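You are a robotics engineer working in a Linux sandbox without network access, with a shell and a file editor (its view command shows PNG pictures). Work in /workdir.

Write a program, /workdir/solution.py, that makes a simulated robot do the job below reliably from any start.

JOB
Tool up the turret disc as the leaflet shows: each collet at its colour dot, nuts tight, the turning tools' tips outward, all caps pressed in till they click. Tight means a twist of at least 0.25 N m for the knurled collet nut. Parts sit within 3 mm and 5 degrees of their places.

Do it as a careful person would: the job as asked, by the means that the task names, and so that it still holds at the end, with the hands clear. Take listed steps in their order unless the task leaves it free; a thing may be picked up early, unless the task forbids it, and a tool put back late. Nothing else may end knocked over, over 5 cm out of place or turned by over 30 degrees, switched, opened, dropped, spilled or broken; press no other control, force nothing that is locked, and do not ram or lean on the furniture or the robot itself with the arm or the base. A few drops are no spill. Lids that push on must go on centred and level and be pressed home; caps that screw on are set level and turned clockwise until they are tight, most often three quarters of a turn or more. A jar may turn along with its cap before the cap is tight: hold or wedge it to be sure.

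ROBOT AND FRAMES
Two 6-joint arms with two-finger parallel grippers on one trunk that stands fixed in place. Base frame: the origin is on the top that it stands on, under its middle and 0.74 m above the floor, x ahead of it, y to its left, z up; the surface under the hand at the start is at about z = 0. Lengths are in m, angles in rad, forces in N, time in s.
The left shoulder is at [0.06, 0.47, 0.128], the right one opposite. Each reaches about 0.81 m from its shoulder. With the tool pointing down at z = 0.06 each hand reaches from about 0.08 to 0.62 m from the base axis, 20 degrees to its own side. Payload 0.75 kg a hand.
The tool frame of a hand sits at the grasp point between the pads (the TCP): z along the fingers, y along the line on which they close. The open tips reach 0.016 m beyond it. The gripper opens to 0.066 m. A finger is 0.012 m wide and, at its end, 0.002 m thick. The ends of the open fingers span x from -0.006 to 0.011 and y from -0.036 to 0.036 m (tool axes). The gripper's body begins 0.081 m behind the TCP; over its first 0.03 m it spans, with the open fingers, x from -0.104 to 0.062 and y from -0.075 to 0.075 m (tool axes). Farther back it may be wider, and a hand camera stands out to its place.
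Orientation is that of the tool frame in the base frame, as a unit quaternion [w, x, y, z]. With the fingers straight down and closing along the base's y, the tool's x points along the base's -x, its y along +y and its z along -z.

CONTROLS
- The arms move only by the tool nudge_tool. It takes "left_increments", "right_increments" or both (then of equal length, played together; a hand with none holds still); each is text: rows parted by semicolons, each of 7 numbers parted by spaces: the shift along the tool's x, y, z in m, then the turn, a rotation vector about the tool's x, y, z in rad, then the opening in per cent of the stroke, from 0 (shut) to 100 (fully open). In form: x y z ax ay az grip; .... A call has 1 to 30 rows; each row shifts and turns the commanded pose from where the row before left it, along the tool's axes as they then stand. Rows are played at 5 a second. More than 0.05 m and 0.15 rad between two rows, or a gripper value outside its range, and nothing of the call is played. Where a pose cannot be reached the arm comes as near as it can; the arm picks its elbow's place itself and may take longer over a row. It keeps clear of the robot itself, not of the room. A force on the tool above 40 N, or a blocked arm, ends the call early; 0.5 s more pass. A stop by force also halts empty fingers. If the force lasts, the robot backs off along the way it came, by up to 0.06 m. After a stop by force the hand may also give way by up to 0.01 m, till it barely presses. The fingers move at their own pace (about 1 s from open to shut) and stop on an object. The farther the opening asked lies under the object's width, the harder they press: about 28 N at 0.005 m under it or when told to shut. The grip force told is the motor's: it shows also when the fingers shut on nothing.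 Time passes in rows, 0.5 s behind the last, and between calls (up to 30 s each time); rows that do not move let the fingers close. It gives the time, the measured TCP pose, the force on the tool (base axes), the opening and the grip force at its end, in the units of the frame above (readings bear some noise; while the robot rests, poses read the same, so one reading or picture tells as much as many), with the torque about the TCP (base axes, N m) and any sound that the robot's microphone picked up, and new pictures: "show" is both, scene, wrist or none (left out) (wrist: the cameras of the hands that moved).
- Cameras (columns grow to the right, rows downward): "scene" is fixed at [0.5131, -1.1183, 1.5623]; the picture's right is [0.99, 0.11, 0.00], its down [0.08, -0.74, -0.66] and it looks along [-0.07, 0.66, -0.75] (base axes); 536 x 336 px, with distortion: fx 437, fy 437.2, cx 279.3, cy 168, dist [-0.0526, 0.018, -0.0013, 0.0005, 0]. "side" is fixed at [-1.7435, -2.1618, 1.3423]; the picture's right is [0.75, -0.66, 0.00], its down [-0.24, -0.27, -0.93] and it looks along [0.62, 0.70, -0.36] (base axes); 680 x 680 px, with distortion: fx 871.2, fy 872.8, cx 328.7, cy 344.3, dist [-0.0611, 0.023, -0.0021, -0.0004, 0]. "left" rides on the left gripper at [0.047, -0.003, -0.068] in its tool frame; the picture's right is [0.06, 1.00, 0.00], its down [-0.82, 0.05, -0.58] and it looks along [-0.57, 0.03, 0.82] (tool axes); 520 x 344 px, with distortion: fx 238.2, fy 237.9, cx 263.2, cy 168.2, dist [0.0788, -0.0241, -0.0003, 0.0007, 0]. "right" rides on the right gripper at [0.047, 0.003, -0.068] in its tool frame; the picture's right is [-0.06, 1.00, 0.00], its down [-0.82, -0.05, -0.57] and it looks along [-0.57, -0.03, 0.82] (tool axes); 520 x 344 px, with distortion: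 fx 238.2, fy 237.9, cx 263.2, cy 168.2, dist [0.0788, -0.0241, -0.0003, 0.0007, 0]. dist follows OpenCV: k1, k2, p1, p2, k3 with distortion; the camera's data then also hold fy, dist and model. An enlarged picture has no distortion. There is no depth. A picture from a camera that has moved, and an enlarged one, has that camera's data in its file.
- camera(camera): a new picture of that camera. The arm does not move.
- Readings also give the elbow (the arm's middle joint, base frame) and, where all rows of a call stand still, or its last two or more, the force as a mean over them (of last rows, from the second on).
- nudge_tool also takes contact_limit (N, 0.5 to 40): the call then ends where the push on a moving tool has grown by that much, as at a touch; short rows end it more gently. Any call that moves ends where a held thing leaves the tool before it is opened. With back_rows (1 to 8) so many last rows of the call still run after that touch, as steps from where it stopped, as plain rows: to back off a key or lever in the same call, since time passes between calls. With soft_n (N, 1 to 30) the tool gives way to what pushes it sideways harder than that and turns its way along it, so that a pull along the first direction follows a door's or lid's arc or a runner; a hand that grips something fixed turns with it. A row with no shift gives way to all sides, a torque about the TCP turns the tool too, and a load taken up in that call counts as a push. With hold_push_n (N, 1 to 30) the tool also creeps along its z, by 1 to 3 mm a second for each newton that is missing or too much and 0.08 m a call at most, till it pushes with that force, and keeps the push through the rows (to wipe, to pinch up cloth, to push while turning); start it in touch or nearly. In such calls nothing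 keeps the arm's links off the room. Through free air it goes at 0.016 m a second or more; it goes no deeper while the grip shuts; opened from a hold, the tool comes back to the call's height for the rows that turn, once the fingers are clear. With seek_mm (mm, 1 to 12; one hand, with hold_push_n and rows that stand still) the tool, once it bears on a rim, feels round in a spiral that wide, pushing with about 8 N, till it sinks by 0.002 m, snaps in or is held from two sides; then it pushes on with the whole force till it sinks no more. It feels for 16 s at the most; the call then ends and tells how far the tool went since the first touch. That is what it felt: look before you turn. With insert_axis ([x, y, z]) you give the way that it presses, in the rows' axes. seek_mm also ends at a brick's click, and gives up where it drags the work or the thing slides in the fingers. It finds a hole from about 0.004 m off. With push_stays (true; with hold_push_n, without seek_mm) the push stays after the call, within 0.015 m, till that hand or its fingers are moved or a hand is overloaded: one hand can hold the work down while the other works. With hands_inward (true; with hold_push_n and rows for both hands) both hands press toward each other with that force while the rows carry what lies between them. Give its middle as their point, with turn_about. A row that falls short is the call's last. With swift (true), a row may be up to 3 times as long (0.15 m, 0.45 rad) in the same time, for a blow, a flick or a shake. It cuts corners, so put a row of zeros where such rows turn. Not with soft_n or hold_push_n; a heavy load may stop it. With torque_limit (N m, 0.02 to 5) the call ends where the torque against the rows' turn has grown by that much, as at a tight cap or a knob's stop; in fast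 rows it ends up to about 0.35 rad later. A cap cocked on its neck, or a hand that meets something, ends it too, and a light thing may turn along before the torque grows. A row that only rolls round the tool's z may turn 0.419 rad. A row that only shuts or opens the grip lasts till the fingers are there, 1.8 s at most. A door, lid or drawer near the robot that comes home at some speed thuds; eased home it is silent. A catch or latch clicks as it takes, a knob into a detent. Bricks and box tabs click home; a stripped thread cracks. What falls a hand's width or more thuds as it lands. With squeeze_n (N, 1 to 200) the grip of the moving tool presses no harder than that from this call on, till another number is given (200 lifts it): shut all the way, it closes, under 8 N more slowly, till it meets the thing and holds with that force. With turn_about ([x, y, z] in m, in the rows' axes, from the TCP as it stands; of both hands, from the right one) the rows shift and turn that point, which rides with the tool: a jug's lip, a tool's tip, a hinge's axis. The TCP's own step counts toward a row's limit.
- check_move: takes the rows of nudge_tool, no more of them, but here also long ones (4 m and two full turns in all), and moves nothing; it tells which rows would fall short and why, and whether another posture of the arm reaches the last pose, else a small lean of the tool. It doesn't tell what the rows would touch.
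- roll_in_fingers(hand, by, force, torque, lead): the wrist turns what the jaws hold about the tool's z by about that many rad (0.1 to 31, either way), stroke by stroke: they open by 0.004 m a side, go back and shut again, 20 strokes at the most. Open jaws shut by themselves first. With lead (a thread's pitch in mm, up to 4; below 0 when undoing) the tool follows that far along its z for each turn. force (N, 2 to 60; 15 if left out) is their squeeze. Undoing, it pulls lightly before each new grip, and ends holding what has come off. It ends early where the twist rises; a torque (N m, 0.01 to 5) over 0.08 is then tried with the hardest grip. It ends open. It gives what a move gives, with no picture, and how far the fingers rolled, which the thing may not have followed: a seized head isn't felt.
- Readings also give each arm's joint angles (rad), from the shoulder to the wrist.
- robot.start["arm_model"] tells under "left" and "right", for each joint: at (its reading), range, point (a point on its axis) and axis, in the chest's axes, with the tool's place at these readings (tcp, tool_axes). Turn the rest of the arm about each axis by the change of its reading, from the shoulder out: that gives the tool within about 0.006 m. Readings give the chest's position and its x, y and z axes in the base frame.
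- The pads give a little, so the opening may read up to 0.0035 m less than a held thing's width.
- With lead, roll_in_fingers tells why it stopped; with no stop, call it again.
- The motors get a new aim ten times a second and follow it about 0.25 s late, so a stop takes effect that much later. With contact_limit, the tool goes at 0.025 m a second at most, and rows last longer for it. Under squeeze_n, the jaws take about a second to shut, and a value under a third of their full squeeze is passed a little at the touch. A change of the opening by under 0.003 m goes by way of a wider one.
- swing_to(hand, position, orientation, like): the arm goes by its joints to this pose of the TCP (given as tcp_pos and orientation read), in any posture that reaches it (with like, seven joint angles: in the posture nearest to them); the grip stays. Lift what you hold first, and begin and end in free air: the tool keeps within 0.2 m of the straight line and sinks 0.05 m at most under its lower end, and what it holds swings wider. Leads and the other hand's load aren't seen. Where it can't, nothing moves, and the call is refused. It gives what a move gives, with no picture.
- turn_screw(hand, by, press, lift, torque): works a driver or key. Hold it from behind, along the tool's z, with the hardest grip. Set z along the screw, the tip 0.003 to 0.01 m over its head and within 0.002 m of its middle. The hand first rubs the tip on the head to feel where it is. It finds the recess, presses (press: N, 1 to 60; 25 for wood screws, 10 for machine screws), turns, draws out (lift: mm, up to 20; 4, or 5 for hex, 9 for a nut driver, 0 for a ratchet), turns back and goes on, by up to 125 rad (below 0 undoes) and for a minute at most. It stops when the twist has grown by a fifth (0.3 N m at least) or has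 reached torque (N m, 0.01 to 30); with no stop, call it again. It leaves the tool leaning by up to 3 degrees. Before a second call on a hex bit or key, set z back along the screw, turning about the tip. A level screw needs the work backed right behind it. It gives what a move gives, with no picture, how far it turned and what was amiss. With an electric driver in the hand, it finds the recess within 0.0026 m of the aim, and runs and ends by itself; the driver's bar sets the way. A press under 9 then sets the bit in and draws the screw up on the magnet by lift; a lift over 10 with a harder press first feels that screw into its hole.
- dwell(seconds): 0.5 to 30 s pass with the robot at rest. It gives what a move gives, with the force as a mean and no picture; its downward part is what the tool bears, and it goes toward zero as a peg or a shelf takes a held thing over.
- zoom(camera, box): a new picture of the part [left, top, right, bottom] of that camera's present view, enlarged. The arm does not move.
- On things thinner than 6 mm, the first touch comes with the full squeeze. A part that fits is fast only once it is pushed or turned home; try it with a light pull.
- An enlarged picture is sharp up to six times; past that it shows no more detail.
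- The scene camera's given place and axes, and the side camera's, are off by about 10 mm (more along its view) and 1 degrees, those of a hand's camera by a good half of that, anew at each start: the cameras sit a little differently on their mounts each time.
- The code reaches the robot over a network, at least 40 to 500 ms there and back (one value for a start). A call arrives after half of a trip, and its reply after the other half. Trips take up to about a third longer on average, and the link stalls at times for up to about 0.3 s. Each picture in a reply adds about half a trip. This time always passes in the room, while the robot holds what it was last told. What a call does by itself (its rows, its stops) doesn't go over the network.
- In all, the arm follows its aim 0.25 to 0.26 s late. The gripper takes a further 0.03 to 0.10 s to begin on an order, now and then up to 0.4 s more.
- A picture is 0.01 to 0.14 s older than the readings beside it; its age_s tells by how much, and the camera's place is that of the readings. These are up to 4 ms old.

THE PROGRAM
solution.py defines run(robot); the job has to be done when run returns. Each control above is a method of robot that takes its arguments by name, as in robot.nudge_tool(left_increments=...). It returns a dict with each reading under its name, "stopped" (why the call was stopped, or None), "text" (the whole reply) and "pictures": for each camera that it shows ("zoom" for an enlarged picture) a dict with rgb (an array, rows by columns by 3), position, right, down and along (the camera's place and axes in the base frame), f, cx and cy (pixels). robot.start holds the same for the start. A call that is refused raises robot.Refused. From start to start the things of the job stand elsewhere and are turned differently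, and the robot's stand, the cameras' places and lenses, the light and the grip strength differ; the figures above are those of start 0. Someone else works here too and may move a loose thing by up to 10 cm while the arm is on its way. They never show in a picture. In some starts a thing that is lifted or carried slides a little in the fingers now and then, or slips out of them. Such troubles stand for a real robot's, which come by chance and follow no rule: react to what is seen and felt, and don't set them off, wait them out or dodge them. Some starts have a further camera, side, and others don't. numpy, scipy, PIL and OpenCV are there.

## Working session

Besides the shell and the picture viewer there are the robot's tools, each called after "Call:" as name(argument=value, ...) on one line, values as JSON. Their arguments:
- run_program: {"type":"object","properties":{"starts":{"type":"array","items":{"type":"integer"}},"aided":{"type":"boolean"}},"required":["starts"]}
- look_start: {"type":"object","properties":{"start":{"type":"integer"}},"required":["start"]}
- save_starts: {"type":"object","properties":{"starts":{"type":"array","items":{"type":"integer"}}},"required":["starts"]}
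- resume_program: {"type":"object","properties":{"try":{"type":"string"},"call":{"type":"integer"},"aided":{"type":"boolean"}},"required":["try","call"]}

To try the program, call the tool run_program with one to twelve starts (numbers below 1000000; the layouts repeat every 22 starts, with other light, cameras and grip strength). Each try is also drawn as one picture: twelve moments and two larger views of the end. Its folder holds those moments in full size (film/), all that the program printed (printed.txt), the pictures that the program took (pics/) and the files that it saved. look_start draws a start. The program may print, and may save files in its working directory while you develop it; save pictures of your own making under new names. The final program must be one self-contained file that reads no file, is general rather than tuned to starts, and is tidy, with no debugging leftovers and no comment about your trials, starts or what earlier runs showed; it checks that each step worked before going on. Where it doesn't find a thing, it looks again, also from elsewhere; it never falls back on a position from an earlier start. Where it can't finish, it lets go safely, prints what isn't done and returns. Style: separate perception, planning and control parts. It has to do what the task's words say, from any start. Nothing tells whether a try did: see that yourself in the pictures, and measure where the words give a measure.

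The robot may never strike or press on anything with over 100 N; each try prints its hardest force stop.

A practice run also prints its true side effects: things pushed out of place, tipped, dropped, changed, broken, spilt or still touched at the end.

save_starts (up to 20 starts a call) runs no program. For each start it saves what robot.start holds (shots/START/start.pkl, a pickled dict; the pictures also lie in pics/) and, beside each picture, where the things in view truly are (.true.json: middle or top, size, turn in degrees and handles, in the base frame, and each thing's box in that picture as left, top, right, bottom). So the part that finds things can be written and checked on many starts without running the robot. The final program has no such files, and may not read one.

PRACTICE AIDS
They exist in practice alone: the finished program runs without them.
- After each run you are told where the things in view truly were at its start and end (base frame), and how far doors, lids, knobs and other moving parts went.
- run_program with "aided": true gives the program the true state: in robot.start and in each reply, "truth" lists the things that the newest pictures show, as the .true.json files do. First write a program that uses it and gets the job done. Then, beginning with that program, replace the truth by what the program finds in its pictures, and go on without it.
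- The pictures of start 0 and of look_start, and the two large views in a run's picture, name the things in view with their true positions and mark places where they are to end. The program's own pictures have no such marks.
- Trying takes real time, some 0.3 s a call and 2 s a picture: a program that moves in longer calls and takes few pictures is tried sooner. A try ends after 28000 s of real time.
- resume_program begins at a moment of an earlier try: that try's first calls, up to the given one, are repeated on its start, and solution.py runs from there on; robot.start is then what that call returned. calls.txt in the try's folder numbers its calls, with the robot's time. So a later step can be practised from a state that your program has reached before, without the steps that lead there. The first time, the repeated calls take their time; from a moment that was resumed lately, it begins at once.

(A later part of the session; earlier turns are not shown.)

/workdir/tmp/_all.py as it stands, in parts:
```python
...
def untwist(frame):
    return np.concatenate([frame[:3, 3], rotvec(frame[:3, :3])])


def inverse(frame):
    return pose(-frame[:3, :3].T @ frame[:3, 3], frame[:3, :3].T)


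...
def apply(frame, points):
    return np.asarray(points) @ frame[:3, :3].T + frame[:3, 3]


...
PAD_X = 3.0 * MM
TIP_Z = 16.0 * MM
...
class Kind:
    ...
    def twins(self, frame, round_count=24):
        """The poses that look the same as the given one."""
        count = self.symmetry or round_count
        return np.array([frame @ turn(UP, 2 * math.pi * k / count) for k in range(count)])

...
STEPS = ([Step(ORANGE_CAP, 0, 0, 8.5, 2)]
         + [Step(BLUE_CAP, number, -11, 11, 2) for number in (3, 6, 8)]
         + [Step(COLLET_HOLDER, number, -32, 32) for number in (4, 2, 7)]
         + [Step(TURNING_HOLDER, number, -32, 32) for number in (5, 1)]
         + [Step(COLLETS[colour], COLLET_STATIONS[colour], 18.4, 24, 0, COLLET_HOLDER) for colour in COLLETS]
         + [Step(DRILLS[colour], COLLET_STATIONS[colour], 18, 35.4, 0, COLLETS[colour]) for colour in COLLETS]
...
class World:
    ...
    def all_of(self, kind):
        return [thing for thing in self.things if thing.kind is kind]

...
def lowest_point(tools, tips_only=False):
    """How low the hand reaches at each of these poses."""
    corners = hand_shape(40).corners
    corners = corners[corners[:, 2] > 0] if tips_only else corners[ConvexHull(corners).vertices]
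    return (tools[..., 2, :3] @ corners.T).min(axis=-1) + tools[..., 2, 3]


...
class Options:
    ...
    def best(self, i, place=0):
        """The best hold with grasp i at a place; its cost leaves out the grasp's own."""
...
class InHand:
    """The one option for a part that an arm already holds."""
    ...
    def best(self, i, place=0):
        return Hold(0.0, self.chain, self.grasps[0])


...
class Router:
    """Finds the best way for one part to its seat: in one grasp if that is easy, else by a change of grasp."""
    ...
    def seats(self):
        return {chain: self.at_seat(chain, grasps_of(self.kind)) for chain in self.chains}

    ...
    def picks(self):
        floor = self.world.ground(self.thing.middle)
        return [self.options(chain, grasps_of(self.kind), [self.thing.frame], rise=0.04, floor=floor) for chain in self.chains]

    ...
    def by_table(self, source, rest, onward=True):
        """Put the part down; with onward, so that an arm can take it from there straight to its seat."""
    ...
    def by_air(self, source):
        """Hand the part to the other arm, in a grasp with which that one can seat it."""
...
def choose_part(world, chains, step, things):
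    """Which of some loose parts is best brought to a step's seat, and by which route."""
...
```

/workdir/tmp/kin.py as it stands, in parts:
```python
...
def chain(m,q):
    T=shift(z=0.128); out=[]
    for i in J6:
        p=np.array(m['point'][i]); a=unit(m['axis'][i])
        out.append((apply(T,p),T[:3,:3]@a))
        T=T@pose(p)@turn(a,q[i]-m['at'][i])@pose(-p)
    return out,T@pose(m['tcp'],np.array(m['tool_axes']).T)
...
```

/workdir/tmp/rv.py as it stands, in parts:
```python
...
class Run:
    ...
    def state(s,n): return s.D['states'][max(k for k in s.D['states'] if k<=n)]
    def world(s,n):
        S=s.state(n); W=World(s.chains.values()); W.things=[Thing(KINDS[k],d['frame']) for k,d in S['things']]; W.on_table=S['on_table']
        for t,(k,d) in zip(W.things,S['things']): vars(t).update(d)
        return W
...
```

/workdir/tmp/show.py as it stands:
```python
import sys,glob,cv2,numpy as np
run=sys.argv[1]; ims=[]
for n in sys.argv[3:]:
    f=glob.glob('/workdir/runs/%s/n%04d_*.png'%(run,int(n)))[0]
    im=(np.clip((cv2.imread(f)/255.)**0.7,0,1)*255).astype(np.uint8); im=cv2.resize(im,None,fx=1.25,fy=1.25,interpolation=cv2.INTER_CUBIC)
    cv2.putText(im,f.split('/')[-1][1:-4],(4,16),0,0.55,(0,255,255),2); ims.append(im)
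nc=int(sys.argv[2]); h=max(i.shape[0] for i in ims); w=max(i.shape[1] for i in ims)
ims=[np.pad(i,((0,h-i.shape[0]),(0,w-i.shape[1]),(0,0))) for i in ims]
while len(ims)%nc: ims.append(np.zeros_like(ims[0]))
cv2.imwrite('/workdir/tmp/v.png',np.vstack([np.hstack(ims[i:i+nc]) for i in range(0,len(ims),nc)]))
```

```bash
cd /workdir && cat src/h_search.py
```

```text
YELLOWS = ("yellow", "gold", "brass")
LOOKALIKES = {"steel": ("grey", "white", "steel"), "white": ("grey", "white"), **dict.fromkeys(YELLOWS, YELLOWS)}
REFLECTIONS = {"steel": ("table", "black"), "black": ("grey",)}


def find_disc_in(view):
    """The disc's pose from its three colour dots and its edges, or None."""
    level = (DISC_LEVEL + HUB_HEIGHT) * MM
    spots = []
    for colour in COLLET_STATIONS:
        _, _, stats, centres = cv2.connectedComponentsWithStats(view.coloured(colour).astype(np.uint8))
        centres = centres[(stats[:, 4] > 12) & (stats[:, 4] < 2500)]
        spots.append(view.on_level(centres, level)[:, :2] @ (1, 1j) if len(centres) else [])
    pattern = np.array([dot(colour)[:2, 3] @ (1, 1j) for colour in COLLET_STATIONS])
    offsets, eye, fits = pattern - pattern.mean(), view.frame[:3, 3], []
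    for triple in map(np.array, itertools.product(*spots)):
        factor = np.vdot(offsets, triple - triple.mean()) / np.vdot(offsets, offsets)
        if abs(abs(factor) - 1) < 0.25 and np.abs(factor * offsets - triple + triple.mean()).max() < 8 * MM:
            centre = triple.mean() - factor * pattern.mean()
            place = eye + ((centre.real, centre.imag, level) - eye) / abs(factor) - UP * HUB_HEIGHT * MM
            fits.append(fit_pose(DISC.shape, pose(place, rot(UP * np.angle(factor))), [view],
                                 np.array([12, 8, 6, 4, 2]) * MM, [0.02] * 3 + [0.05] * 3))
    return max((fit for fit in fits if fit.support > 0.42), key=lambda fit: fit.support, default=None)


class Search:
    """Finds things in a set of placed views, by their colours first and then by their edges."""

    PLAIN = 0.46
    LIKELY = 0.38

    def __init__(self, world, views, *apart_from, floor=-np.inf):
        self.world, self.views, self.apart_from = world, views, apart_from
        self.floor = floor   # the level below which what is sought is hidden

    def unexplained(self, view, colour, bodies):
        """Pixels of the colour that no known thing accounts for; NaN where one would look the same."""
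        expected = cv2.dilate(view.paint(bodies), np.ones((3, 3)))
        alike = np.isin(expected, [COLOURS.index(name) for name in LOOKALIKES.get(colour, (colour,))])
        if colour == "steel":
            alike |= (expected == COLOURS.index("black")) & ~view.coloured("white")
        glint = 0.5 * (colour == "black") * (view.coloured("grey") & ~view.coloured("white") & (expected == 0))
        return np.where(alike, np.nan, np.maximum(view.coloured(colour), glint)).astype(np.float32)

    def seeds(self, kind, most, near=None, within=None):
        """Places on the table and on the fixtures where something of the kind's colour stands out."""
        world = self.world
        ground = world.ground(world.grid)
        bodies = world.bodies()
        strays = [self.unexplained(view, kind.colour, bodies) for view in self.views]
        high, low = min(kind.shape.radius * 0.6, 0.035), min(apply(rest, kind.shape.middle)[2] for rest in kind.rests)
        heat = np.max([world.mosaic(self.views, strays, world.grid + (ground + height)[..., None] * UP)
                       for height in ([high, low] if low < high - 8 * MM else [high])], axis=0)
        heat *= world.on_table & (ground < 0.075)
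        if near is not None:
            heat *= np.linalg.norm(world.grid[..., :2] - near[:2], axis=-1) < within
        size = min(kind.shape.radius, 0.12) / world.CELL
        heat = cv2.GaussianBlur(heat, (0, 0), 0.3 * size)
        spots = []
        while len(spots) < most and heat.max() > 0.08:
            row, column = np.unravel_index(heat.argmax(), heat.shape)
            spots.append(world.grid[row, column] + UP * ground[row, column])
            cv2.circle(heat, (int(column), int(row)), int(max(0.8 * size, 4)), 0, -1)
        return spots

    def best_views(self, spot, radius, count, bodies):
        """The views that show a place best."""
        ring = spot + np.vstack([np.pad(regular(8, radius * 0.7), ((0, 0), (0, 1))), (0, 0, 0)])
        merits = []
        for view in self.views:
            spots = apply(inverse(view.frame), ring)
            clear = view.shows(view.project(spots)) & (spots[:, 2] > 0.03)
            for shape, frame in bodies:
                if clear.any() and shape.radius > 0.1:
                    back = inverse(frame)
                    clear &= ~shape.hides(apply(back, ring), apply(back, view.frame[:3, 3]))
            merits.append(clear.mean() ** 3 * view.focal[0] / np.linalg.norm(spots[-1]))
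        return [self.views[i] for i in np.argsort(merits)[::-1][:count] if merits[i] > 0.15 * max(merits)]

    @staticmethod
    def slide(shape, frame, views, reach):
        """The level shift that lays the shape's outline best on the views' edges, and its score."""
        steps = np.linspace(-reach, reach, 17)
        moves = lattice(steps, steps, [0.0])
        scores, totals = zip(*(outline_scores(view, view.edge_maps, shape, frame, moves) for view in views))
        return sum(scores).max() / (sum(totals) + 10), shift(*moves[sum(scores).argmax()]) @ frame

    def colour_agreement(self, shape, frame, view, strays, bodies):
        """How well the shape's silhouette covers its colours, and no more of them is left beside it."""
        def range_of(body, place):
            return np.linalg.norm(apply(place, body.middle) - view.frame[:3, 3])

        distance = range_of(shape, frame)
        rack = self.world.rack_round(frame)
        painted = view.paint([(shape, frame)], rack.frame[2, 3] if rack else self.floor)
        clear = ~view.blocked & (view.paint([b for b in bodies if b[0].radius < 0.1 and range_of(*b) < distance]) == 0)
        inside = (painted > 0) & clear
        if inside.sum() < 10:
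            return 0.0, 0.0
        right = 0.0
        for number in np.unique(painted[inside]):
            name, area = COLOURS[number], inside & (painted == number)
            glints = np.any([view.coloured(other)[area] for other in REFLECTIONS.get(name, (name,))], axis=0)
            right += np.maximum(view.coloured(name)[area], 0.6 * glints) @ np.where(np.isnan(strays[area]), 0.5, 1)
        width = 2 * int(0.012 * view.focal[0] / distance) + 1
        beside = (cv2.dilate(painted, np.ones((width, width))) > 0) & (painted == 0) & clear
        return right / (inside.sum() + (strays[beside] == 1).sum()), math.sqrt(inside.sum())

    def tip_agreement(self, kind, frame, views):
        """A factor, at most 1, for how well a dull part's bright tip is where the pose puts it."""
        return 1.0 if kind.colour in VIVID else min(1.0, 0.55 + vivid_agreement(views, kind.shape, frame, self.floor))

    def judge(self, kind, guesses, views, reaches, spread, known=False):
        """Fit each guess to the views; returns the best (score, pose). A known thing may be inside another."""
        bodies = self.world.bodies(*self.apart_from)
        strays = [self.unexplained(view, kind.colour, bodies) for view in views]
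        results = [(0.0, guesses[0])]
        for frame in guesses:
            fit = fit_pose(kind.shape, frame, views, np.array(reaches) * MM, spread, others=bodies)
            if known or self.world.has_room(kind.shape, fit.frame, *self.apart_from):
                shares, sizes = np.transpose([self.colour_agreement(kind.shape, fit.frame, view, stray, bodies)
                                              for view, stray in zip(views, strays)])
                support = fit.support * fit.seen / (fit.seen + 10)
                score = math.sqrt(support * (shares @ sizes) / max(sizes.sum(), 1))
                results.append((score * self.tip_agreement(kind, fit.frame, views), fit.frame))
        return max(results, key=lambda result: result[0])

    def identify(self, kind, spot):
        """The best resting pose for a thing of the kind near a spot on the ground: (score, pose)."""
        shape = kind.shape
        views = self.best_views(spot + UP * min(0.6 * shape.radius, 0.04), shape.radius, 4, self.world.bodies())
        if not views:
            return 0.0, shift(*spot)
        large = shape.radius > 0.1
        guesses = []
        for rest in kind.free_rests:
            slid = [self.slide(shape, shift(*spot) @ turn(UP, angle) @ rest, views[:3], max(0.018, 0.3 * shape.radius))
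                    for angle in kind.headings(rest, (6 if large else 15) * DEG)]
            slid = [(score * self.tip_agreement(kind, frame, views[:2]), frame) for score, frame in slid]
            guesses += sorted(slid, key=lambda guess: -guess[0])[:3]
        guesses = [frame for _, frame in sorted(guesses, key=lambda guess: -guess[0])[:6]]
        if large:
            return self.judge(kind, guesses, views, (20, 12, 8, 5, 3), [20 * MM, 20 * MM, 0.3 * MM, 0.05 * DEG, 0.05 * DEG, 10 * DEG])
        return self.judge(kind, guesses, views, (5, 3, 2, 1.5), [5 * MM, 5 * MM, 1.5 * MM, 3 * DEG, 3 * DEG, 10 * DEG])

    def identify_upright(self, kind, hole):
        """The best pose for a thing of the kind that stands in a hole: (score, pose)."""
        views = self.best_views(apply(hole, (0, 0, 0.04)), 0.015, 3, self.world.bodies())
        if not views:
            return 0.0, hole
        guesses = [self.slide(kind.shape, hole @ turn(UP, angle), views, 5 * MM) for angle in kind.headings(hole, 45 * DEG)]
        guesses = [frame for _, frame in sorted(guesses, key=lambda guess: -guess[0] * self.tip_agreement(kind, guess[1], views))[:3]]
        return self.judge(kind, guesses, views, (3, 2, 1.2), [3 * MM, 3 * MM, MM, 2 * DEG, 2 * DEG, 10 * DEG])

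    def find_racked(self, kinds, rack):
        """Share the listed things out among the rack's holes, and add those that are borne out to the world."""
        layouts = []
        for frame in RACK.twins(rack.frame):
            layouts.append([])
            for row, holes in RACK_ROWS:
                row = [kind for kind in row if kind in kinds]
                sightings = [[self.identify_upright(kind, frame @ hole) for hole in holes] for kind in row]
                gains = np.array([[max(score - self.LIKELY, 0) for score, _ in line] for line in sightings])
                gains = gains.reshape(len(row), len(holes))
                layouts[-1] += [(gains[i, k], row[i], sightings[i][k][1]) for i, k in zip(*linear_sum_assignment(-gains))]
        for gain, kind, frame in max(layouts, key=lambda layout: sum(entry[0] for entry in layout)):
            if gain > 0:
                self.world.add(kind, frame)

    def find(self, kinds, near=None, within=None):
        """Add to the world those of the listed things that are plainly seen.

        Returns them, and the (score, kind, pose) of doubtful sightings of the others.
        """
        wanted, found, tried = list(kinds), [], []
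        for spare in (0, 0, 10, 20):
            for kind in dict.fromkeys(wanted):
                more = max(7 if kind.shape.radius > 0.1 else 3, spare // len(set(wanted)))
                for spot in self.seeds(kind, wanted.count(kind) + more, near, within):
                    if not any(k is kind and np.linalg.norm(spot - s) < 0.012 for k, s, _, _ in tried):
                        tried.append((kind, spot, *self.identify(kind, spot)))
            before = len(found)
            for kind, _, score, frame in sorted(tried, key=lambda entry: -entry[2]):
                if score > self.PLAIN and kind in wanted and self.world.has_room(kind.shape, frame):
                    found.append(self.world.add(kind, frame))
                    wanted.remove(kind)
            tried = [entry for entry in tried
                     if all(np.linalg.norm(entry[1] - thing.middle) > 0.1 for thing in found[before:])]
        doubtful = [(score, kind, frame) for kind, _, score, frame in tried if kind in wanted and score > 0.25]
        return found, sorted(doubtful, key=lambda entry: -entry[0])
```

```bash
cd /workdir && cat > tmp/t109.py <<'EOF'
exec(open('/workdir/tmp/rv.py').read())
R=Run('040_start156')
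chains=list(R.chains.values())
def desc(h):
    if not h.chain: return '-'
    g=h.grasp; p=math.degrees(math.acos(-g.frame[2,2])); 
    return '%s p%d h%d c%.1f at %s up %.1f'%(h.chain.side if hasattr(h.chain,'side') else '', p,g.frame[2,3]*1e3,h.cost,np.round(h.frame[:3,3]*1e3) if h.frame is not None else '',h.frame[2,2] if h.frame is not None else 0)
W=R.world(1253); step=STEPS[-2]
t=time.time()
thing,route=choose_part(W,chains,step,W.all_of(step.kind)); print(route.way,route.cost,desc(route.start),'|',desc(route.end),'|',desc(route.taker),time.time()-t)
r=Router(W,chains,step,thing)
for s in r.picks:
    for name,f in [('air',lambda:r.by_air(s))]+[('rest%d'%i,lambda rest=rest:r.by_table(s,rest)) for i,rest in enumerate(step.kind.rests) if i]:
        x=f(); print(name,'%.1f'%x.cost,desc(x.start),'|',desc(x.end),'|',desc(x.taker))
W=R.world(1268); S=R.state(1268); a=S['arms'][1]; thing=W.things[a['held']]
src=InHand(chains[1],thing.kind,a['grasp']._replace(frame=inverse(a['grip'])))
print(np.round(untwist(a['grip']@a['grasp'].frame)*1e3,1))
r=Router(W,chains,step,thing)
x=r.by_air(src); print('air',x.cost)
for i,rest in enumerate(step.kind.rests):
    x=r.by_table(src,rest); y=r.by_table(src,rest,False); print(i,x.cost,y.cost)
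EOF
python tmp/t109.py
```

```text
table 13.057610362122375 right p59 h54 c3.5 at [ 506. -213.    5.] up 1.0 | right p59 h54 c1.7 at [235. -40.   6.] up 0.0 | - 1.3568363189697266
air inf - | - | -
rest1 inf - | - | -
rest2 inf - | - | -
rest3 inf - | - | -
rest4 inf - | - | -
air inf - | - | -
rest1 inf - | - | -
rest2 inf - | - | -
rest3 13.1 right p59 h54 c3.5 at [ 506. -213.    5.] up 1.0 | right p59 h54 c1.7 at [235. -40.   6.] up 0.0 | -
rest4 inf - | - | -Traceback (most recent call last):
  File "/workdir/tmp/t109.py", line 16, in <module>
    src=InHand(chains[1],thing.kind,a['grasp']._replace(frame=inverse(a['grip'])))
                                    ^^^^^^^^^^^^^^^^^^^
AttributeError: 'tuple' object has no attribute '_replace'
```

```bash
cd /workdir && sed -i "s/a\['grasp'\]._replace/Grasp(*a['grasp'])._replace/; s/a\['grasp'\].frame/a['grasp'][0]/" tmp/t109.py && cat >> tmp/t109.py <<'EOF'
rest=step.kind.rests[3]
g=src.grasps[0]
print('lowest',lowest_point(step.kind.twins(rest)@g.frame), 'planned',lowest_point(step.kind.twins(rest)@a['grasp'][0]))
print(np.round((rest@g.frame)[:3],3))
EOF
python tmp/t109.py | tail -12; python tmp/show.py 040_start156 3 1257 1271 1320 1351 1370 1375
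```

```text
rest4 inf - | - | -
[ 0.3  0.  -0.3  0.  -3.5  0. ]
air inf
0 inf inf
1 inf inf
2 inf inf
3 inf inf
4 inf inf
lowest [0.001] planned [0.001]
[[ 0.868 -0.    -0.497  0.019]
 [-0.    -1.    -0.     0.   ]
 [-0.497  0.    -0.868  0.019]]
```

View /workdir/tmp/v.png

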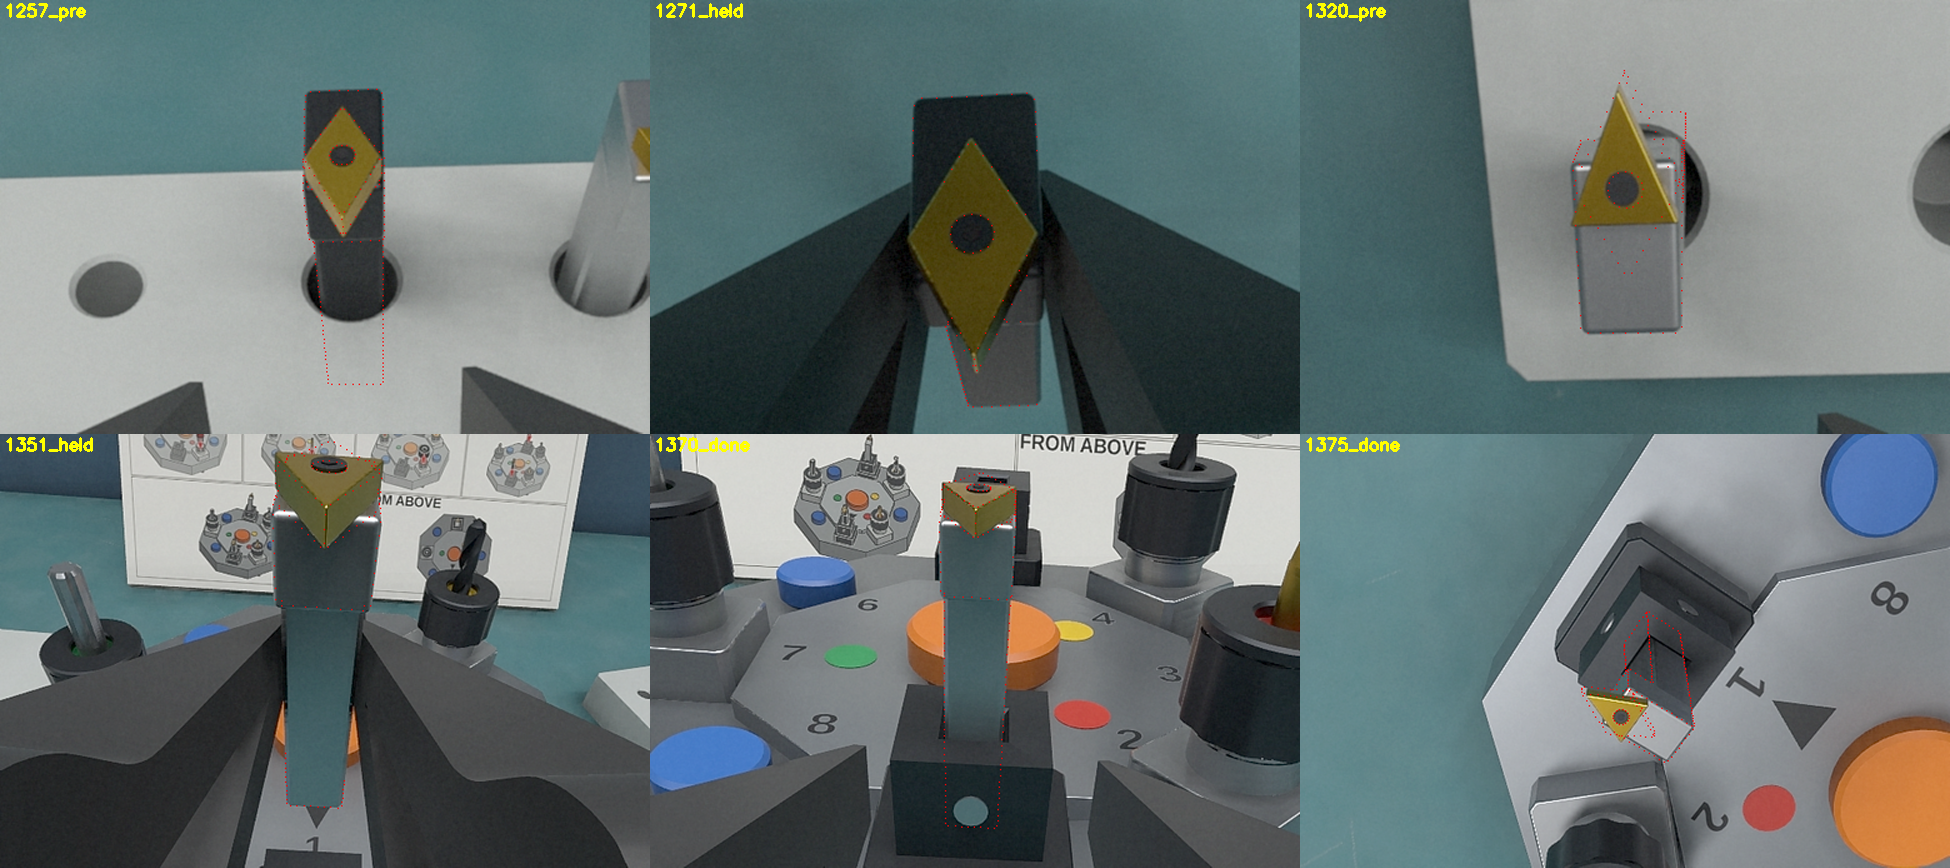

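```bash
cd /workdir && cat > tmp/t110.py <<'EOF'
exec(open('/workdir/tmp/rv.py').read())
R=Run('040_start156')
chains=list(R.chains.values())
W=R.world(1253); step=STEPS[-2]
thing=W.all_of(step.kind)[0]
r=Router(W,chains,step,thing)
s=r.picks[1]
from collections import defaultdict
res=defaultdict(list)
for i,g in enumerate(s.grasps):
    if np.isfinite(s.bound[i,0]):
        h=s.best(i); res[g.family[1:]].append(h.cost+g.cost)
for k,v in sorted(res.items()):
    if np.isfinite(v).any(): print(k,len(v),np.isfinite(v).sum(),'%.1f'%min(v))
print([(t.kind.name,np.round(t.middle*1e3)) for t in W.things if not t.fitted])
print(np.round(thing.frame,3))
EOF
python tmp/t110.py; cat tmp/t15.py
```

```text
(0, np.int64(20)) 15 15 0.7
(0, np.int64(25)) 15 15 2.2
(0, np.int64(30)) 15 15 2.4
(0, np.int64(40)) 14 14 3.6
(0, np.int64(60)) 8 8 3.3
(180, np.int64(-70)) 15 4 4.9
(180, np.int64(-60)) 15 13 3.8
(180, np.int64(-40)) 14 14 1.7
(180, np.int64(-30)) 14 14 0.5
(180, np.int64(-25)) 15 15 0.4
(180, np.int64(-20)) 15 15 0.3
(180, np.int64(-15)) 15 15 0.3
(180, np.int64(-10)) 15 15 0.2
(180, np.int64(-5)) 15 15 0.2
(180, np.int64(0)) 15 15 0.2
(180, np.int64(5)) 15 15 1.4
[('mast', array([-99.,   0., 350.])), ('arm base', array([ 18., 470.,  75.])), ('arm base', array([  18., -470.,   75.])), ('disc', array([365., 153.,  44.])), ('leaflet', array([714., 144., 130.])), ('plate', array([403., 419.,  18.])), ('rack', array([ 463., -176.,   15.])), ('facing tool', array([ 499., -216.,   40.])), ('threading tool', array([ 515., -260.,   41.]))]
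[[-0.946  0.321  0.033  0.506]
 [-0.321 -0.947  0.012 -0.213]
 [ 0.035  0.001  0.999  0.005]
 [ 0.     0.     0.     1.   ]]
exec(open('/workdir/tmp/sv.py').read())
def desc(h,rise=0.04):
    if h.chain is None: return '-'
    G=h.grasp.frame; return '%s p%d h%.0f w%d c%.1f s%.3f'%(h.chain.side[0],h.grasp.family[2],apply(G,(PAD_X,0,TIP_Z))[2]*1000,h.grasp.width,h.cost,h.chain.stretch(shift(z=rise)@h.tool))
first=int(os.environ.get('FROM',0))
for st in map(int,sys.argv[1:]):
    C,V,D=load(st); E=pickle.load(open('tmp/world%d.pkl'%st,'rb')); W=World(C.values()); del V
    for n,f in E['things'][3:]: W.add(KINDS[n],f)
    W.on_table=E.get('on_table',W.on_table)
    disc=W.all_of(DISC)[0].frame; rack=W.all_of(RACK)[0].frame
    if rack[1,0]>0.7 or abs(rack[1,0])<0.7 and rack[0,0]<0: rack=rack@turn(UP,np.pi)
    for row,holes in RACK_ROWS:
        for k,h in zip(row,holes[::-1]): W.add(k,rack@h@turn(UP,np.pi))
    print(st,disc[:2,3],'rack',rack[:2,3],round(heading(rack)/DEG)); T0=time.time(); ways=Counter()
    for n,step in enumerate(STEPS):
        c=[t for t in W.all_of(step.kind) if not t.fitted]
        if not c: continue
        th=c[0]
        if n>=first:
            t0=time.time()
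            th,route=choose_part(W,list(C.values()),step,c); d=0; t1=time.time()
            ways[route.way]+=1; rise=(step.entry+step.over+HOVER)*MM if route.way=='seat' else 0.03
            top=max([h.chain.stretch(shift(z=z)@h.tool) for h,z in((route.start,.04),(route.end,rise)) if h.chain],default=1)
            if route.cost>float(os.environ.get('MIN',0)) or top>(0.945 if step.kind in HOLDERS else 0.965): print('  %-24s d%.1f %s %.1f'%(str(step)[4:].replace('at station ',''),d,route.way,route.cost),desc(route.start),'|',desc(route.end,rise),'|',desc(route.taker,0),'' if route.way!='table' else 'up%.1f'%route.end.frame[2,2],'%.0f+%.0fs'%(t1-t0,time.time()-t1))
        th.frame=disc@step.place; th.fitted=True
    print('  time %.0f'%(time.time()-T0),dict(ways),flush=True)
```

```bash
cd /workdir && cat >> tmp/t110.py <<'EOF'
print('----')
seat=r.seats[chains[0]]
res=defaultdict(list)
for i,g in enumerate(seat.grasps):
    if np.isfinite(seat.bound[i,0]):
        h=seat.best(i); res[g.family[1:]].append((h.cost+g.cost,seat.bound[i,0]+g.cost,apply(g.frame,(PAD_X,0,TIP_Z))[2]*1e3))
for k,v in sorted(res.items()):
    v=np.array(v); ok=np.isfinite(v[:,0])
    print(k,len(v),ok.sum(),'%.1f bound %.1f'%(v[:,0].min(),v[:,1].min()),np.round(v[ok,2].min()) if ok.any() else '')
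calls=[]
om=Router.meeting
def m(self,a,b):
    x=om(self,a,b); calls.append((a.grasp.family[1:],round(apply(a.grasp.frame,(PAD_X,0,TIP_Z))[2]*1e3),b.grasp.family[1:],round(apply(b.grasp.frame,(PAD_X,0,TIP_Z))[2]*1e3),x.cost)); return x
Router.meeting=m
r=Router(W,chains,step,thing); t=time.time(); x=r.by_air(r.picks[1]); print(x.cost,len(calls),time.time()-t,len(r.picks[1].known),len(r.seats[chains[0]].known)); print(calls[:5],calls[-5:])
EOF
python tmp/t110.py | sed -n '/----/,$p' | sed 's/np.int64//g' | cut -c1-600
```

```text
----
(0, (-50)) 1 1 8.2 bound 7.3 30.0
(0, (-40)) 14 14 4.1 bound 4.1 29.0
(0, (-30)) 15 15 2.0 bound 2.0 28.0
(0, (-25)) 15 15 1.3 bound 1.3 28.0
(0, (-20)) 15 15 0.9 bound 0.9 27.0
(0, (-15)) 15 15 0.7 bound 0.7 27.0
(0, (-10)) 15 15 0.6 bound 0.6 27.0
(0, (-5)) 15 15 0.5 bound 0.5 27.0
(0, (0)) 15 15 0.3 bound 0.3 27.0
(0, (5)) 15 15 0.3 bound 0.3 27.0
(0, (10)) 15 15 0.3 bound 0.3 27.0
(0, (15)) 15 15 0.4 bound 0.4 27.0
(0, (20)) 15 15 1.8 bound 0.4 27.0
(0, (25)) 15 15 2.1 bound 0.6 28.0
(0, (30)) 15 15 2.2 bound 0.7 28.0
(0, (40)) 14 14 2.4 bound 1.1 29.0
(0, (50)) 14 14 1.7 bound 1.6 30.0
(0, (60)) 15 15 2.3 bound 2.2 32.0
(0, (70)) 15 15 3.1 bound 3.1 33.0
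(0, (80)) 15 15 4.1 bound 4.0 35.0
(0, (90)) 9 9 5.4 bound 5.4 50.0
(90, (-90)) 15 0 inf bound 30.8 
(90, (-80)) 15 0 inf bound 24.0 
(90, (-70)) 15 2 18.8 bound 17.5 35.0
(90, (-60)) 15 0 inf bound 11.8 
(90, (-50)) 14 0 inf bound 7.2 
(90, (-40)) 14 0 inf bound 3.8 
(90, (-30)) 15 0 inf bound 1.6 
(90, (-25)) 15 0 inf bound 1.0 
(90, (-20)) 15 0 inf bound 0.6 
(90, (-15)) 15 0 inf bound 0.4 
(90, (-10)) 15 0 inf bound 0.3 
(90, (-5)) 15 0 inf bound 0.2 
(90, (0)) 15 0 inf bound 0.0 
(90, (5)) 15 0 inf bound 0.0 
(90, (10)) 15 0 inf bound 0.1 
(90, (15)) 15 0 inf bound 0.1 
(90, (20)) 15 0 inf bound 0.3 
(90, (25)) 15 0 inf bound 0.4 
(90, (30)) 14 0 inf bound 0.5 
(180, (-100)) 18 12 37.3 bound 37.1 44.0
(180, (-90)) 15 15 30.4 bound 30.3 37.0
(180, (-80)) 15 15 23.6 bound 23.5 35.0
(180, (-70)) 15 15 17.2 bound 17.2 33.0
(180, (-60)) 15 15 11.7 bound 11.6 32.0
(180, (-50)) 14 14 7.2 bound 7.2 30.0
(180, (-40)) 14 14 3.9 bound 3.9 29.0
(180, (-30)) 15 15 1.8 bound 1.7 28.0
(180, (-25)) 15 15 1.1 bound 1.1 28.0
(180, (-20)) 15 15 0.6 bound 0.6 27.0
(180, (-15)) 15 15 0.4 bound 0.4 27.0
(180, (-10)) 15 15 0.3 bound 0.3 27.0
(180, (-5)) 15 15 0.3 bound 0.3 27.0
(180, (0)) 15 15 0.0 bound 0.0 27.0
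(180, (5)) 15 15 0.0 bound 0.0 27.0
(180, (10)) 15 15 0.6 bound 0.1 27.0
(180, (15)) 15 15 1.4 bound 0.2 27.0
(180, (20)) 15 15 1.6 bound 0.3 27.0
(180, (25)) 15 15 1.8 bound 0.4 28.0
(180, (30)) 15 15 2.0 bound 0.6 28.0
(180, (40)) 14 14 1.0 bound 1.0 29.0
(180, (50)) 1 1 2.4 bound 1.5 30.0
(270, (-30)) 14 0 inf bound 2.1 
(270, (-25)) 15 0 inf bound 1.5 
(270, (-20)) 15 0 inf bound 1.0 
(270, (-15)) 15 0 inf bound 0.8 
(270, (-10)) 15 0 inf bound 0.7 
(270, (-5)) 15 0 inf bound 0.7 
(270, (0)) 15 0 inf bound 0.4 
(270, (5)) 15 0 inf bound 0.5 
(270, (10)) 15 0 inf bound 0.5 
(270, (15)) 15 0 inf bound 0.5 
(270, (20)) 15 0 inf bound 0.6 
(270, (25)) 15 0 inf bound 0.7 
(270, (30)) 15 0 inf bound 0.8 
(270, (40)) 14 0 inf bound 1.2 
(270, (50)) 14 0 inf bound 1.7 
(270, (60)) 15 3 3.0 bound 2.5 32.0
(270, (70)) 15 2 4.1 bound 3.4 35.0
(270, (80)) 15 0 inf bound 4.5 
(270, (90)) 9 0 inf bound 5.8 
inf 54 0.8320465087890625 329 122
[((0, (60)), 54, (180, (40)), 32, inf), ((180, (-30)), 55, (180, (50)), 30, inf), ((180, (-40)), 53, (180, (50)), 30, inf), ((180, (-40)), 53, (180, (40)), 32, inf), ((0, (60)), 56, (180, (40)), 32, inf)] [((180, (-30)), 48, (180, (50)), 30, inf), ((0, (60)), 56, (0, (-30)), 32, inf), ((180, (-70)), 61, (180, (25)), 31, inf), ((0, (60)), 56, (180, (25)), 31, inf), ((180, (-70)), 61, (180, (50)), 30, inf)]
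```

```bash
cd /workdir && cat tmp/ed.py && cat src/g_world.py | sed -n 1,140p && cat tmp/devlog.py | sed -n 1,200p && cat tmp/e15.py
```

```text
def sub(path,*pairs):
    path='/workdir/src/'+path.removesuffix('.py')+'.py' if '/' not in path else path
    s=open(path).read()
    for a,b in pairs:
        assert s.count(a)==1,(path,a,s.count(a))
        s=s.replace(a,b)
    open(path,'w').write(s)
# =============================================================================
# Perception: what is where
# =============================================================================

class Thing:
    def __init__(self, kind, frame):
        self.kind = kind
        self.shape = kind.shape
        self.frame = frame
        self.fitted = False   # whether it is in its place on the disc

    @property
    def middle(self):
        return apply(self.frame, self.shape.middle)


class World:
    CELL = 5 * MM

    def __init__(self, chains):
        self.things = [Thing(MAST, np.eye(4))] + [Thing(ARM_BASE, shift(*chain.shoulder[:2])) for chain in chains]
        self.grid = np.stack(np.meshgrid(np.arange(-0.2, 0.9, self.CELL), np.arange(-0.8, 0.95, self.CELL), [0.0],
                                         indexing="ij"), axis=-1)[:, :, 0]
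        self.setbacks = []   # tool poses at which the present step has gone wrong
        self.on_table = (self.grid[..., 0] > -0.06) & (np.abs(self.grid[..., 1] - 0.1) < 0.7)

    def add(self, kind, frame):
        self.things.append(Thing(kind, frame))
        return self.things[-1]

    def all_of(self, kind):
        return [thing for thing in self.things if thing.kind is kind]

    def bodies(self, *apart_from):
        """(shape, pose) of the things, the large ones first."""
        things = sorted(self.things, key=lambda thing: -thing.shape.radius)
        return [(thing.shape, thing.frame) for thing in things if thing not in apart_from]

    def rack_round(self, frame):
        """The rack, if a thing at this pose stands in one of its holes."""
        for rack in self.all_of(RACK):
            if frame[2, 2] > 0.95 and rack.shape.distance_to(apply(inverse(rack.frame), [frame[:3, 3] + UP * 4 * MM])) < -2 * MM:
                return rack
        return None

    def has_room(self, shape, frame, *apart_from):
        """Whether a shape could be at this pose without lying inside a known thing."""
        core = apply(frame, shape.middle + 0.75 * (np.vstack([shape.corners, shape.middle]) - shape.middle))
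        return all(other.distance_to(apply(inverse(place), core)).min() > -2 * MM
                   for other, place in self.bodies(self.rack_round(frame), *apart_from))

    def ground(self, points):
        """The height of the level surface that a thing would rest on at each point."""
        heights = np.zeros(points.shape[:-1])
        for thing in self.things:
            if thing.kind in (DISC, PLATE, RACK, ARM_BASE):
                local = apply(inverse(thing.frame), points)[..., :2]
                for solid in thing.shape.solids:
                    walls = np.abs(solid.normals[:, 2]) < 0.5
                    inside = (local @ solid.normals[walls, :2].T < solid.offsets[walls]).all(axis=-1)
                    heights = np.where(inside, np.maximum(heights, solid.corners[:, 2].max() + thing.frame[2, 3]), heights)
        return heights

    def mosaic(self, views, maps, points):
        """The mean of the views' maps at the points, nearer views counting more; NaN marks no evidence."""
        total, weights = np.zeros(points.shape[:2]), np.full(points.shape[:2], 1.0)
        for view, values in zip(views, maps):
            spots = apply(inverse(view.frame), points)
            values = np.where(view.blocked, np.nan, values).astype(np.float32)
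            seen = cv2.remap(values, view.project(spots).astype(np.float32), None, cv2.INTER_NEAREST, borderValue=np.nan)
            weight = (np.isfinite(seen) & (spots[..., 2] > 0.03)) * (0.6 / np.linalg.norm(spots, axis=-1)) ** 4
            total += weight * np.nan_to_num(seen)
            weights += weight
        return total / weights

    def find_table(self, views):
        teal = self.mosaic(views, [view.coloured("table") for view in views], self.grid) > 0.4
        teal = cv2.morphologyEx(teal.astype(np.uint8), cv2.MORPH_OPEN, np.ones((7, 7)))
        self.on_table = cv2.fillConvexPoly(teal.copy(), cv2.convexHull(cv2.findNonZero(teal)), 1) > 0
import pickle, time, traceback, base64, zlib, os
np.set_printoptions(precision=1, suppress=True, linewidth=200)
LOG=[]; CALLS=[0]; STATES={}; START={}
KINDS={k.name:k for k in [DISC,PLATE,RACK,LEAFLET,MAST,ARM_BASE,*PARTS]}
_call=Link.call
def _logged(self, control, **a):
    r=_call(self, control, **a); CALLS[0]+=1
    LOG.append((CALLS[0],control,a,{k:v for k,v in r.items() if k!='pictures'},{k:{n:x for n,x in p.items() if n!='rgb'} for k,p in r.get('pictures',{}).items()}))
    return r
Link.call=_logged
FITS=[]
def checkpoint(crew,tag=''):
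    th=crew.world.things
    STATES[CALLS[0]]=dict(tag=tag,things=[(t.kind.name,{k:(th.index(v) if isinstance(v,Thing) else v) for k,v in vars(t).items() if k not in('kind','shape')}) for t in th],on_table=crew.world.on_table.copy(),
       arms=[dict(errors=a.chain.errors.copy(),gains=a.chain.camera_gains,lead=a.command.copy(),opening=a.opening,held=th.index(a.held) if a.held else None,grip=a.grip,grasp=a.grasp and tuple(a.grasp._replace(family=()))) for a in crew.arms],reply={k:v for k,v in crew.link.reply.items() if k!='pictures'})
def savelog(name='log.pkl'): open('dev.txt','w').write('\n'.join(DEV)+'\n'); pickle.dump(dict(start=START,log=LOG,states=STATES,fits=FITS),open(name,'wb'))
class _Start:
    def __init__(s,start): s.start=start
def make_crew(robot):
    if 'RESUME' not in globals():
        START.update(robot.start); START['pictures']={k:dict(p,rgb=np.zeros_like(p['rgb'])) for k,p in robot.start['pictures'].items() if k in('left','right')}
        return Crew(robot),False
    start,n,S=pickle.loads(zlib.decompress(base64.b64decode(RESUME))); START.update(start); CALLS[0]=n
    crew=Crew(_Start(start)); crew.link.robot=robot; crew.link.reply={**start,**S['reply'],**robot.start}; crew.lowest=TRAVEL_HEIGHT
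    crew.world.things=th=[Thing(KINDS[n],d['frame']) for n,d in S['things']]; crew.world.on_table=S['on_table']
    for t,(n,d) in zip(th,S['things']):
        vars(t).update(d)
    for a,d in zip(crew.arms,S['arms']):
        a.chain.errors=d['errors']; a.chain.camera_gains=d['gains']; a.chain.calibrated=True; a.lens.relocate(); a.command=d['lead']; a.opening=d['opening']; a.grip=d['grip']; a.grasp=d.get('grasp') and Grasp(*d['grasp']); a.held=None if d['held'] is None else th[d['held']]
    return crew,True
def note(view,things,tag):
    im=view.rgb[:,:,::-1].copy()
    for k,(shape,F) in enumerate(things):
        _,px,_,_=outline_in(view,shape,inverse(view.frame)@F)
        for u,v in px: cv2.circle(im,(int(round(u)),int(round(v))),0,[(0,0,255),(0,255,255),(255,0,255)][k%3],-1)
    cv2.imwrite('n%04d_%s.png'%(CALLS[0],tag),im)
def said(r): return ' / '.join(l for l in r['text'].split('\n') if not l.startswith(('left_','right_','chest','t:','left joints','right joints')))

def mm(v): return np.round(np.asarray(v)/MM,1)
def tw(T): v=untwist(T); return np.r_[v[:3]/MM,v[3:]/DEG].round(1)
DEV=[]
def say(*a):
    DEV.append(' '.join(map(str,('[%d]'%CALLS[0],*a))))
def desc(h):
    if h.chain is None: return '-'
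    G=h.grasp.frame; return '%s p%d h%.0f w%d c%.1f o%d'%(h.chain.side[0],angle_between(G[:3,2],-UP)/DEG*(1 if G[2,0]>=0 else -1),apply(G,(PAD_X,0,TIP_Z))[2]*1000,h.grasp.width,h.cost,h.opening)
def hook(owner,name):
    def deco(f):
        old=getattr(owner,name) if owner else globals()[name]
        new=lambda *a,**k: f(old,*a,**k)
        if owner: setattr(owner,name,staticmethod(new) if isinstance(vars(owner)[name],staticmethod) else new)
        else: globals()[name]=new
    return deco
@hook(None,'sight_resting')
def _(old,world,view,thing):
    sc,F=old(world,view,thing); note(view,[(thing.shape,F)],'pre'); FITS.append((CALLS[0],'pre',F,thing.kind.name)); say(' pre %.2f'%sc,mm(apply(F,thing.shape.middle)-thing.middle)); return sc,F
@hook(None,'sight_held')
def _(old,views,shape,grip):
    sc,g=f=old(views,shape,grip); view=views[-1]; F=view.frame@inverse(view.chain.true_mount())@g; note(view,[(shape,F)],'held')
    FITS.append((CALLS[0],'held',F)); say(' held %.2f'%sc,mm(apply(g,shape.middle)-apply(grip,shape.middle)),rotvec(g[:3,:3]@grip[:3,:3].T)/DEG); return f
@hook(None,'sight_fixed')
def _(old,world,view,thing,frame,reach):
    f=old(world,view,thing,frame,reach); note(view,[(thing.shape,f.frame)]+[(t.shape,t.frame) for t in world.things if t.frame[2,3]>.06 and t.kind in PARTS and not t.fitted],'seat')
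    say(' seat %s %.2f/%d'%(thing.kind.name,f.support,f.seen),mm(apply(f.frame,thing.shape.middle)-apply(frame,thing.shape.middle))); return f
@hook(None,'sight_offered')
def _(old,view,thing,*a):
    f=old(view,thing,*a); note(view,[(thing.shape,f.frame)],'offer'); say(' offer %.2f/%d'%(f.support,f.seen),mm(apply(f.frame,thing.shape.middle)-thing.middle)); return f
@hook(Handler,'pick')
def _(old,s,thing,hold): say('pick',thing.kind.name,mm(thing.middle),'up %.1f'%thing.frame[2,2],desc(hold)); return old(s,thing,hold)
@hook(Handler,'grab')
def _(old,s,arm,thing,grasp):
    old(s,arm,thing,grasp); say(' grabbed gap %.1f'%arm.gap,tw(inverse(thing.frame@grasp.frame)@arm.tool))
@hook(Handler,'set_down')
def _(old,s,hold): checkpoint(s.crew,'set'); say('set down',mm(hold.frame[:3,3]),'up %.1f'%hold.frame[2,2],desc(hold)); return old(s,hold)
@hook(Handler,'hand_over')
def _(old,s,a,b): checkpoint(s.crew,'over'); say('hand over',mm(a.frame[:3,3]),desc(a),'|',desc(b)); return old(s,a,b)
@hook(Fitter,'insert')
def _(old,s,hold): checkpoint(s.crew,'ins'); say('insert',s.step,desc(hold)); return old(s,hold)
@hook(Fitter,'tighten')
def _(old,s,nut): checkpoint(s.crew,'screw'); return old(s,nut)
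@hook(Job,'persist')
def _(old,s,what,attempt):
    checkpoint(s.crew,str(what)); say('==',what,'t=%.0f'%s.crew.link.reply['t'],'real %.0f'%(time.time()-BEGUN)); savelog(); return old(s,what,attempt)
class Abort(BaseException): pass
BUDGET=[2400,14]; TROUBLES=[]; BEGUN=time.time()
import signal
def _alarm(*a): raise Abort('no call for long')
signal.signal(signal.SIGALRM,_alarm); signal.alarm(400)
@hook(Job,'recover')
def _(old,s,trouble):
    TROUBLES.append(trouble); say('TROUBLE',trouble); checkpoint(s.crew,'trouble')
    if len(TROUBLES)>BUDGET[1]: raise Abort()
    return old(s,trouble)
@hook(Link,'call')
def _(old,s,control,**a):
    if len(LOG)>BUDGET[0] or time.time()-BEGUN>6000: raise Abort()
    signal.alarm(400)
    r=old(s,control,**a)
    if r.get('heard') or r.get('stopped'): say('   ',r.get('heard') or '',(r.get('stopped') or '')[:70])
    return r
TRACE=[]
@hook(Arm,'send')
def _(old,s,*a,**k):
    r=old(s,*a,**k)
    if s.held: TRACE.append((s.held.frame.copy(),s.force[2]))
    return r
@hook(Fitter,'lower')
def _(old,s,arm,probe):
    del TRACE[:]; ok=old(s,arm,probe); T=s.error@s.place; ax=np.array([np.cross(arm.tool[:3,1],UP),arm.tool[:3,1],UP])
    rows=['%.1f,%.1f,%.0f'%tuple(ax@(F-T)[:3,3]/MM)+('(%.0fN)'%l if l>4 else '') for F,l in TRACE if (F-T)[2,3]<(s.step.entry+s.step.over+20)*MM]
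    say(' lower',ok,probe,' '.join(rows)); return ok
@hook(Fitter,'sight_seat')
def _(old,s,arm): s.error=old(s,arm); return s.error
@hook(None,'sight_seated')
def _(old,world,views,thing,guesses,floor):
    sc,F=old(world,views,thing,guesses,floor); note(views[0],[(thing.shape,F)],'done'); FITS.append((CALLS[0],'done',F,thing.kind.name))
    say(' done %.2f'%sc,mm(apply(F,thing.shape.middle)-apply(guesses[1],thing.shape.middle)),'tilt %.1f'%(angle_between(F[:3,2],UP)/DEG)); return sc,F
@hook(Arm,'move')
def _(old,s,*a,**k):
    h=heading(s.tool); r=old(s,*a,**k)
    if 'torque_limit' in k: say('  stroke %.0f tz %.2f'%(wrap(heading(s.tool)-h)/DEG,s.torque[2]),s.force,'gap %.1f'%s.gap,mm(s.tool[:3,3]))
    return r
@hook(Fitter,'wrench')
def _(old,s,arm,nut,friction):
    n=len(LOG); ok=old(s,arm,nut,friction); say('  wrench',ok,'friction %.2f'%friction,' '.join('%.2f'%c[3][arm.side+'_wrist_torque'][2] for c in LOG[n:])); return ok
_run=run
def run(robot):
    START.update(robot.start); START['pictures']={k:dict(p,rgb=np.zeros_like(p['rgb'])) for k,p in robot.start['pictures'].items() if k in('left','right')}
    try: _run(robot)
    except (Exception,Abort): traceback.print_exc(limit=-2)
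    signal.alarm(0); savelog(); print('calls',CALLS[0],'troubles',len(TROUBLES),'MB',__import__('resource').getrusage(0).ru_maxrss//1024,'real %.0f'%(time.time()-BEGUN))
```

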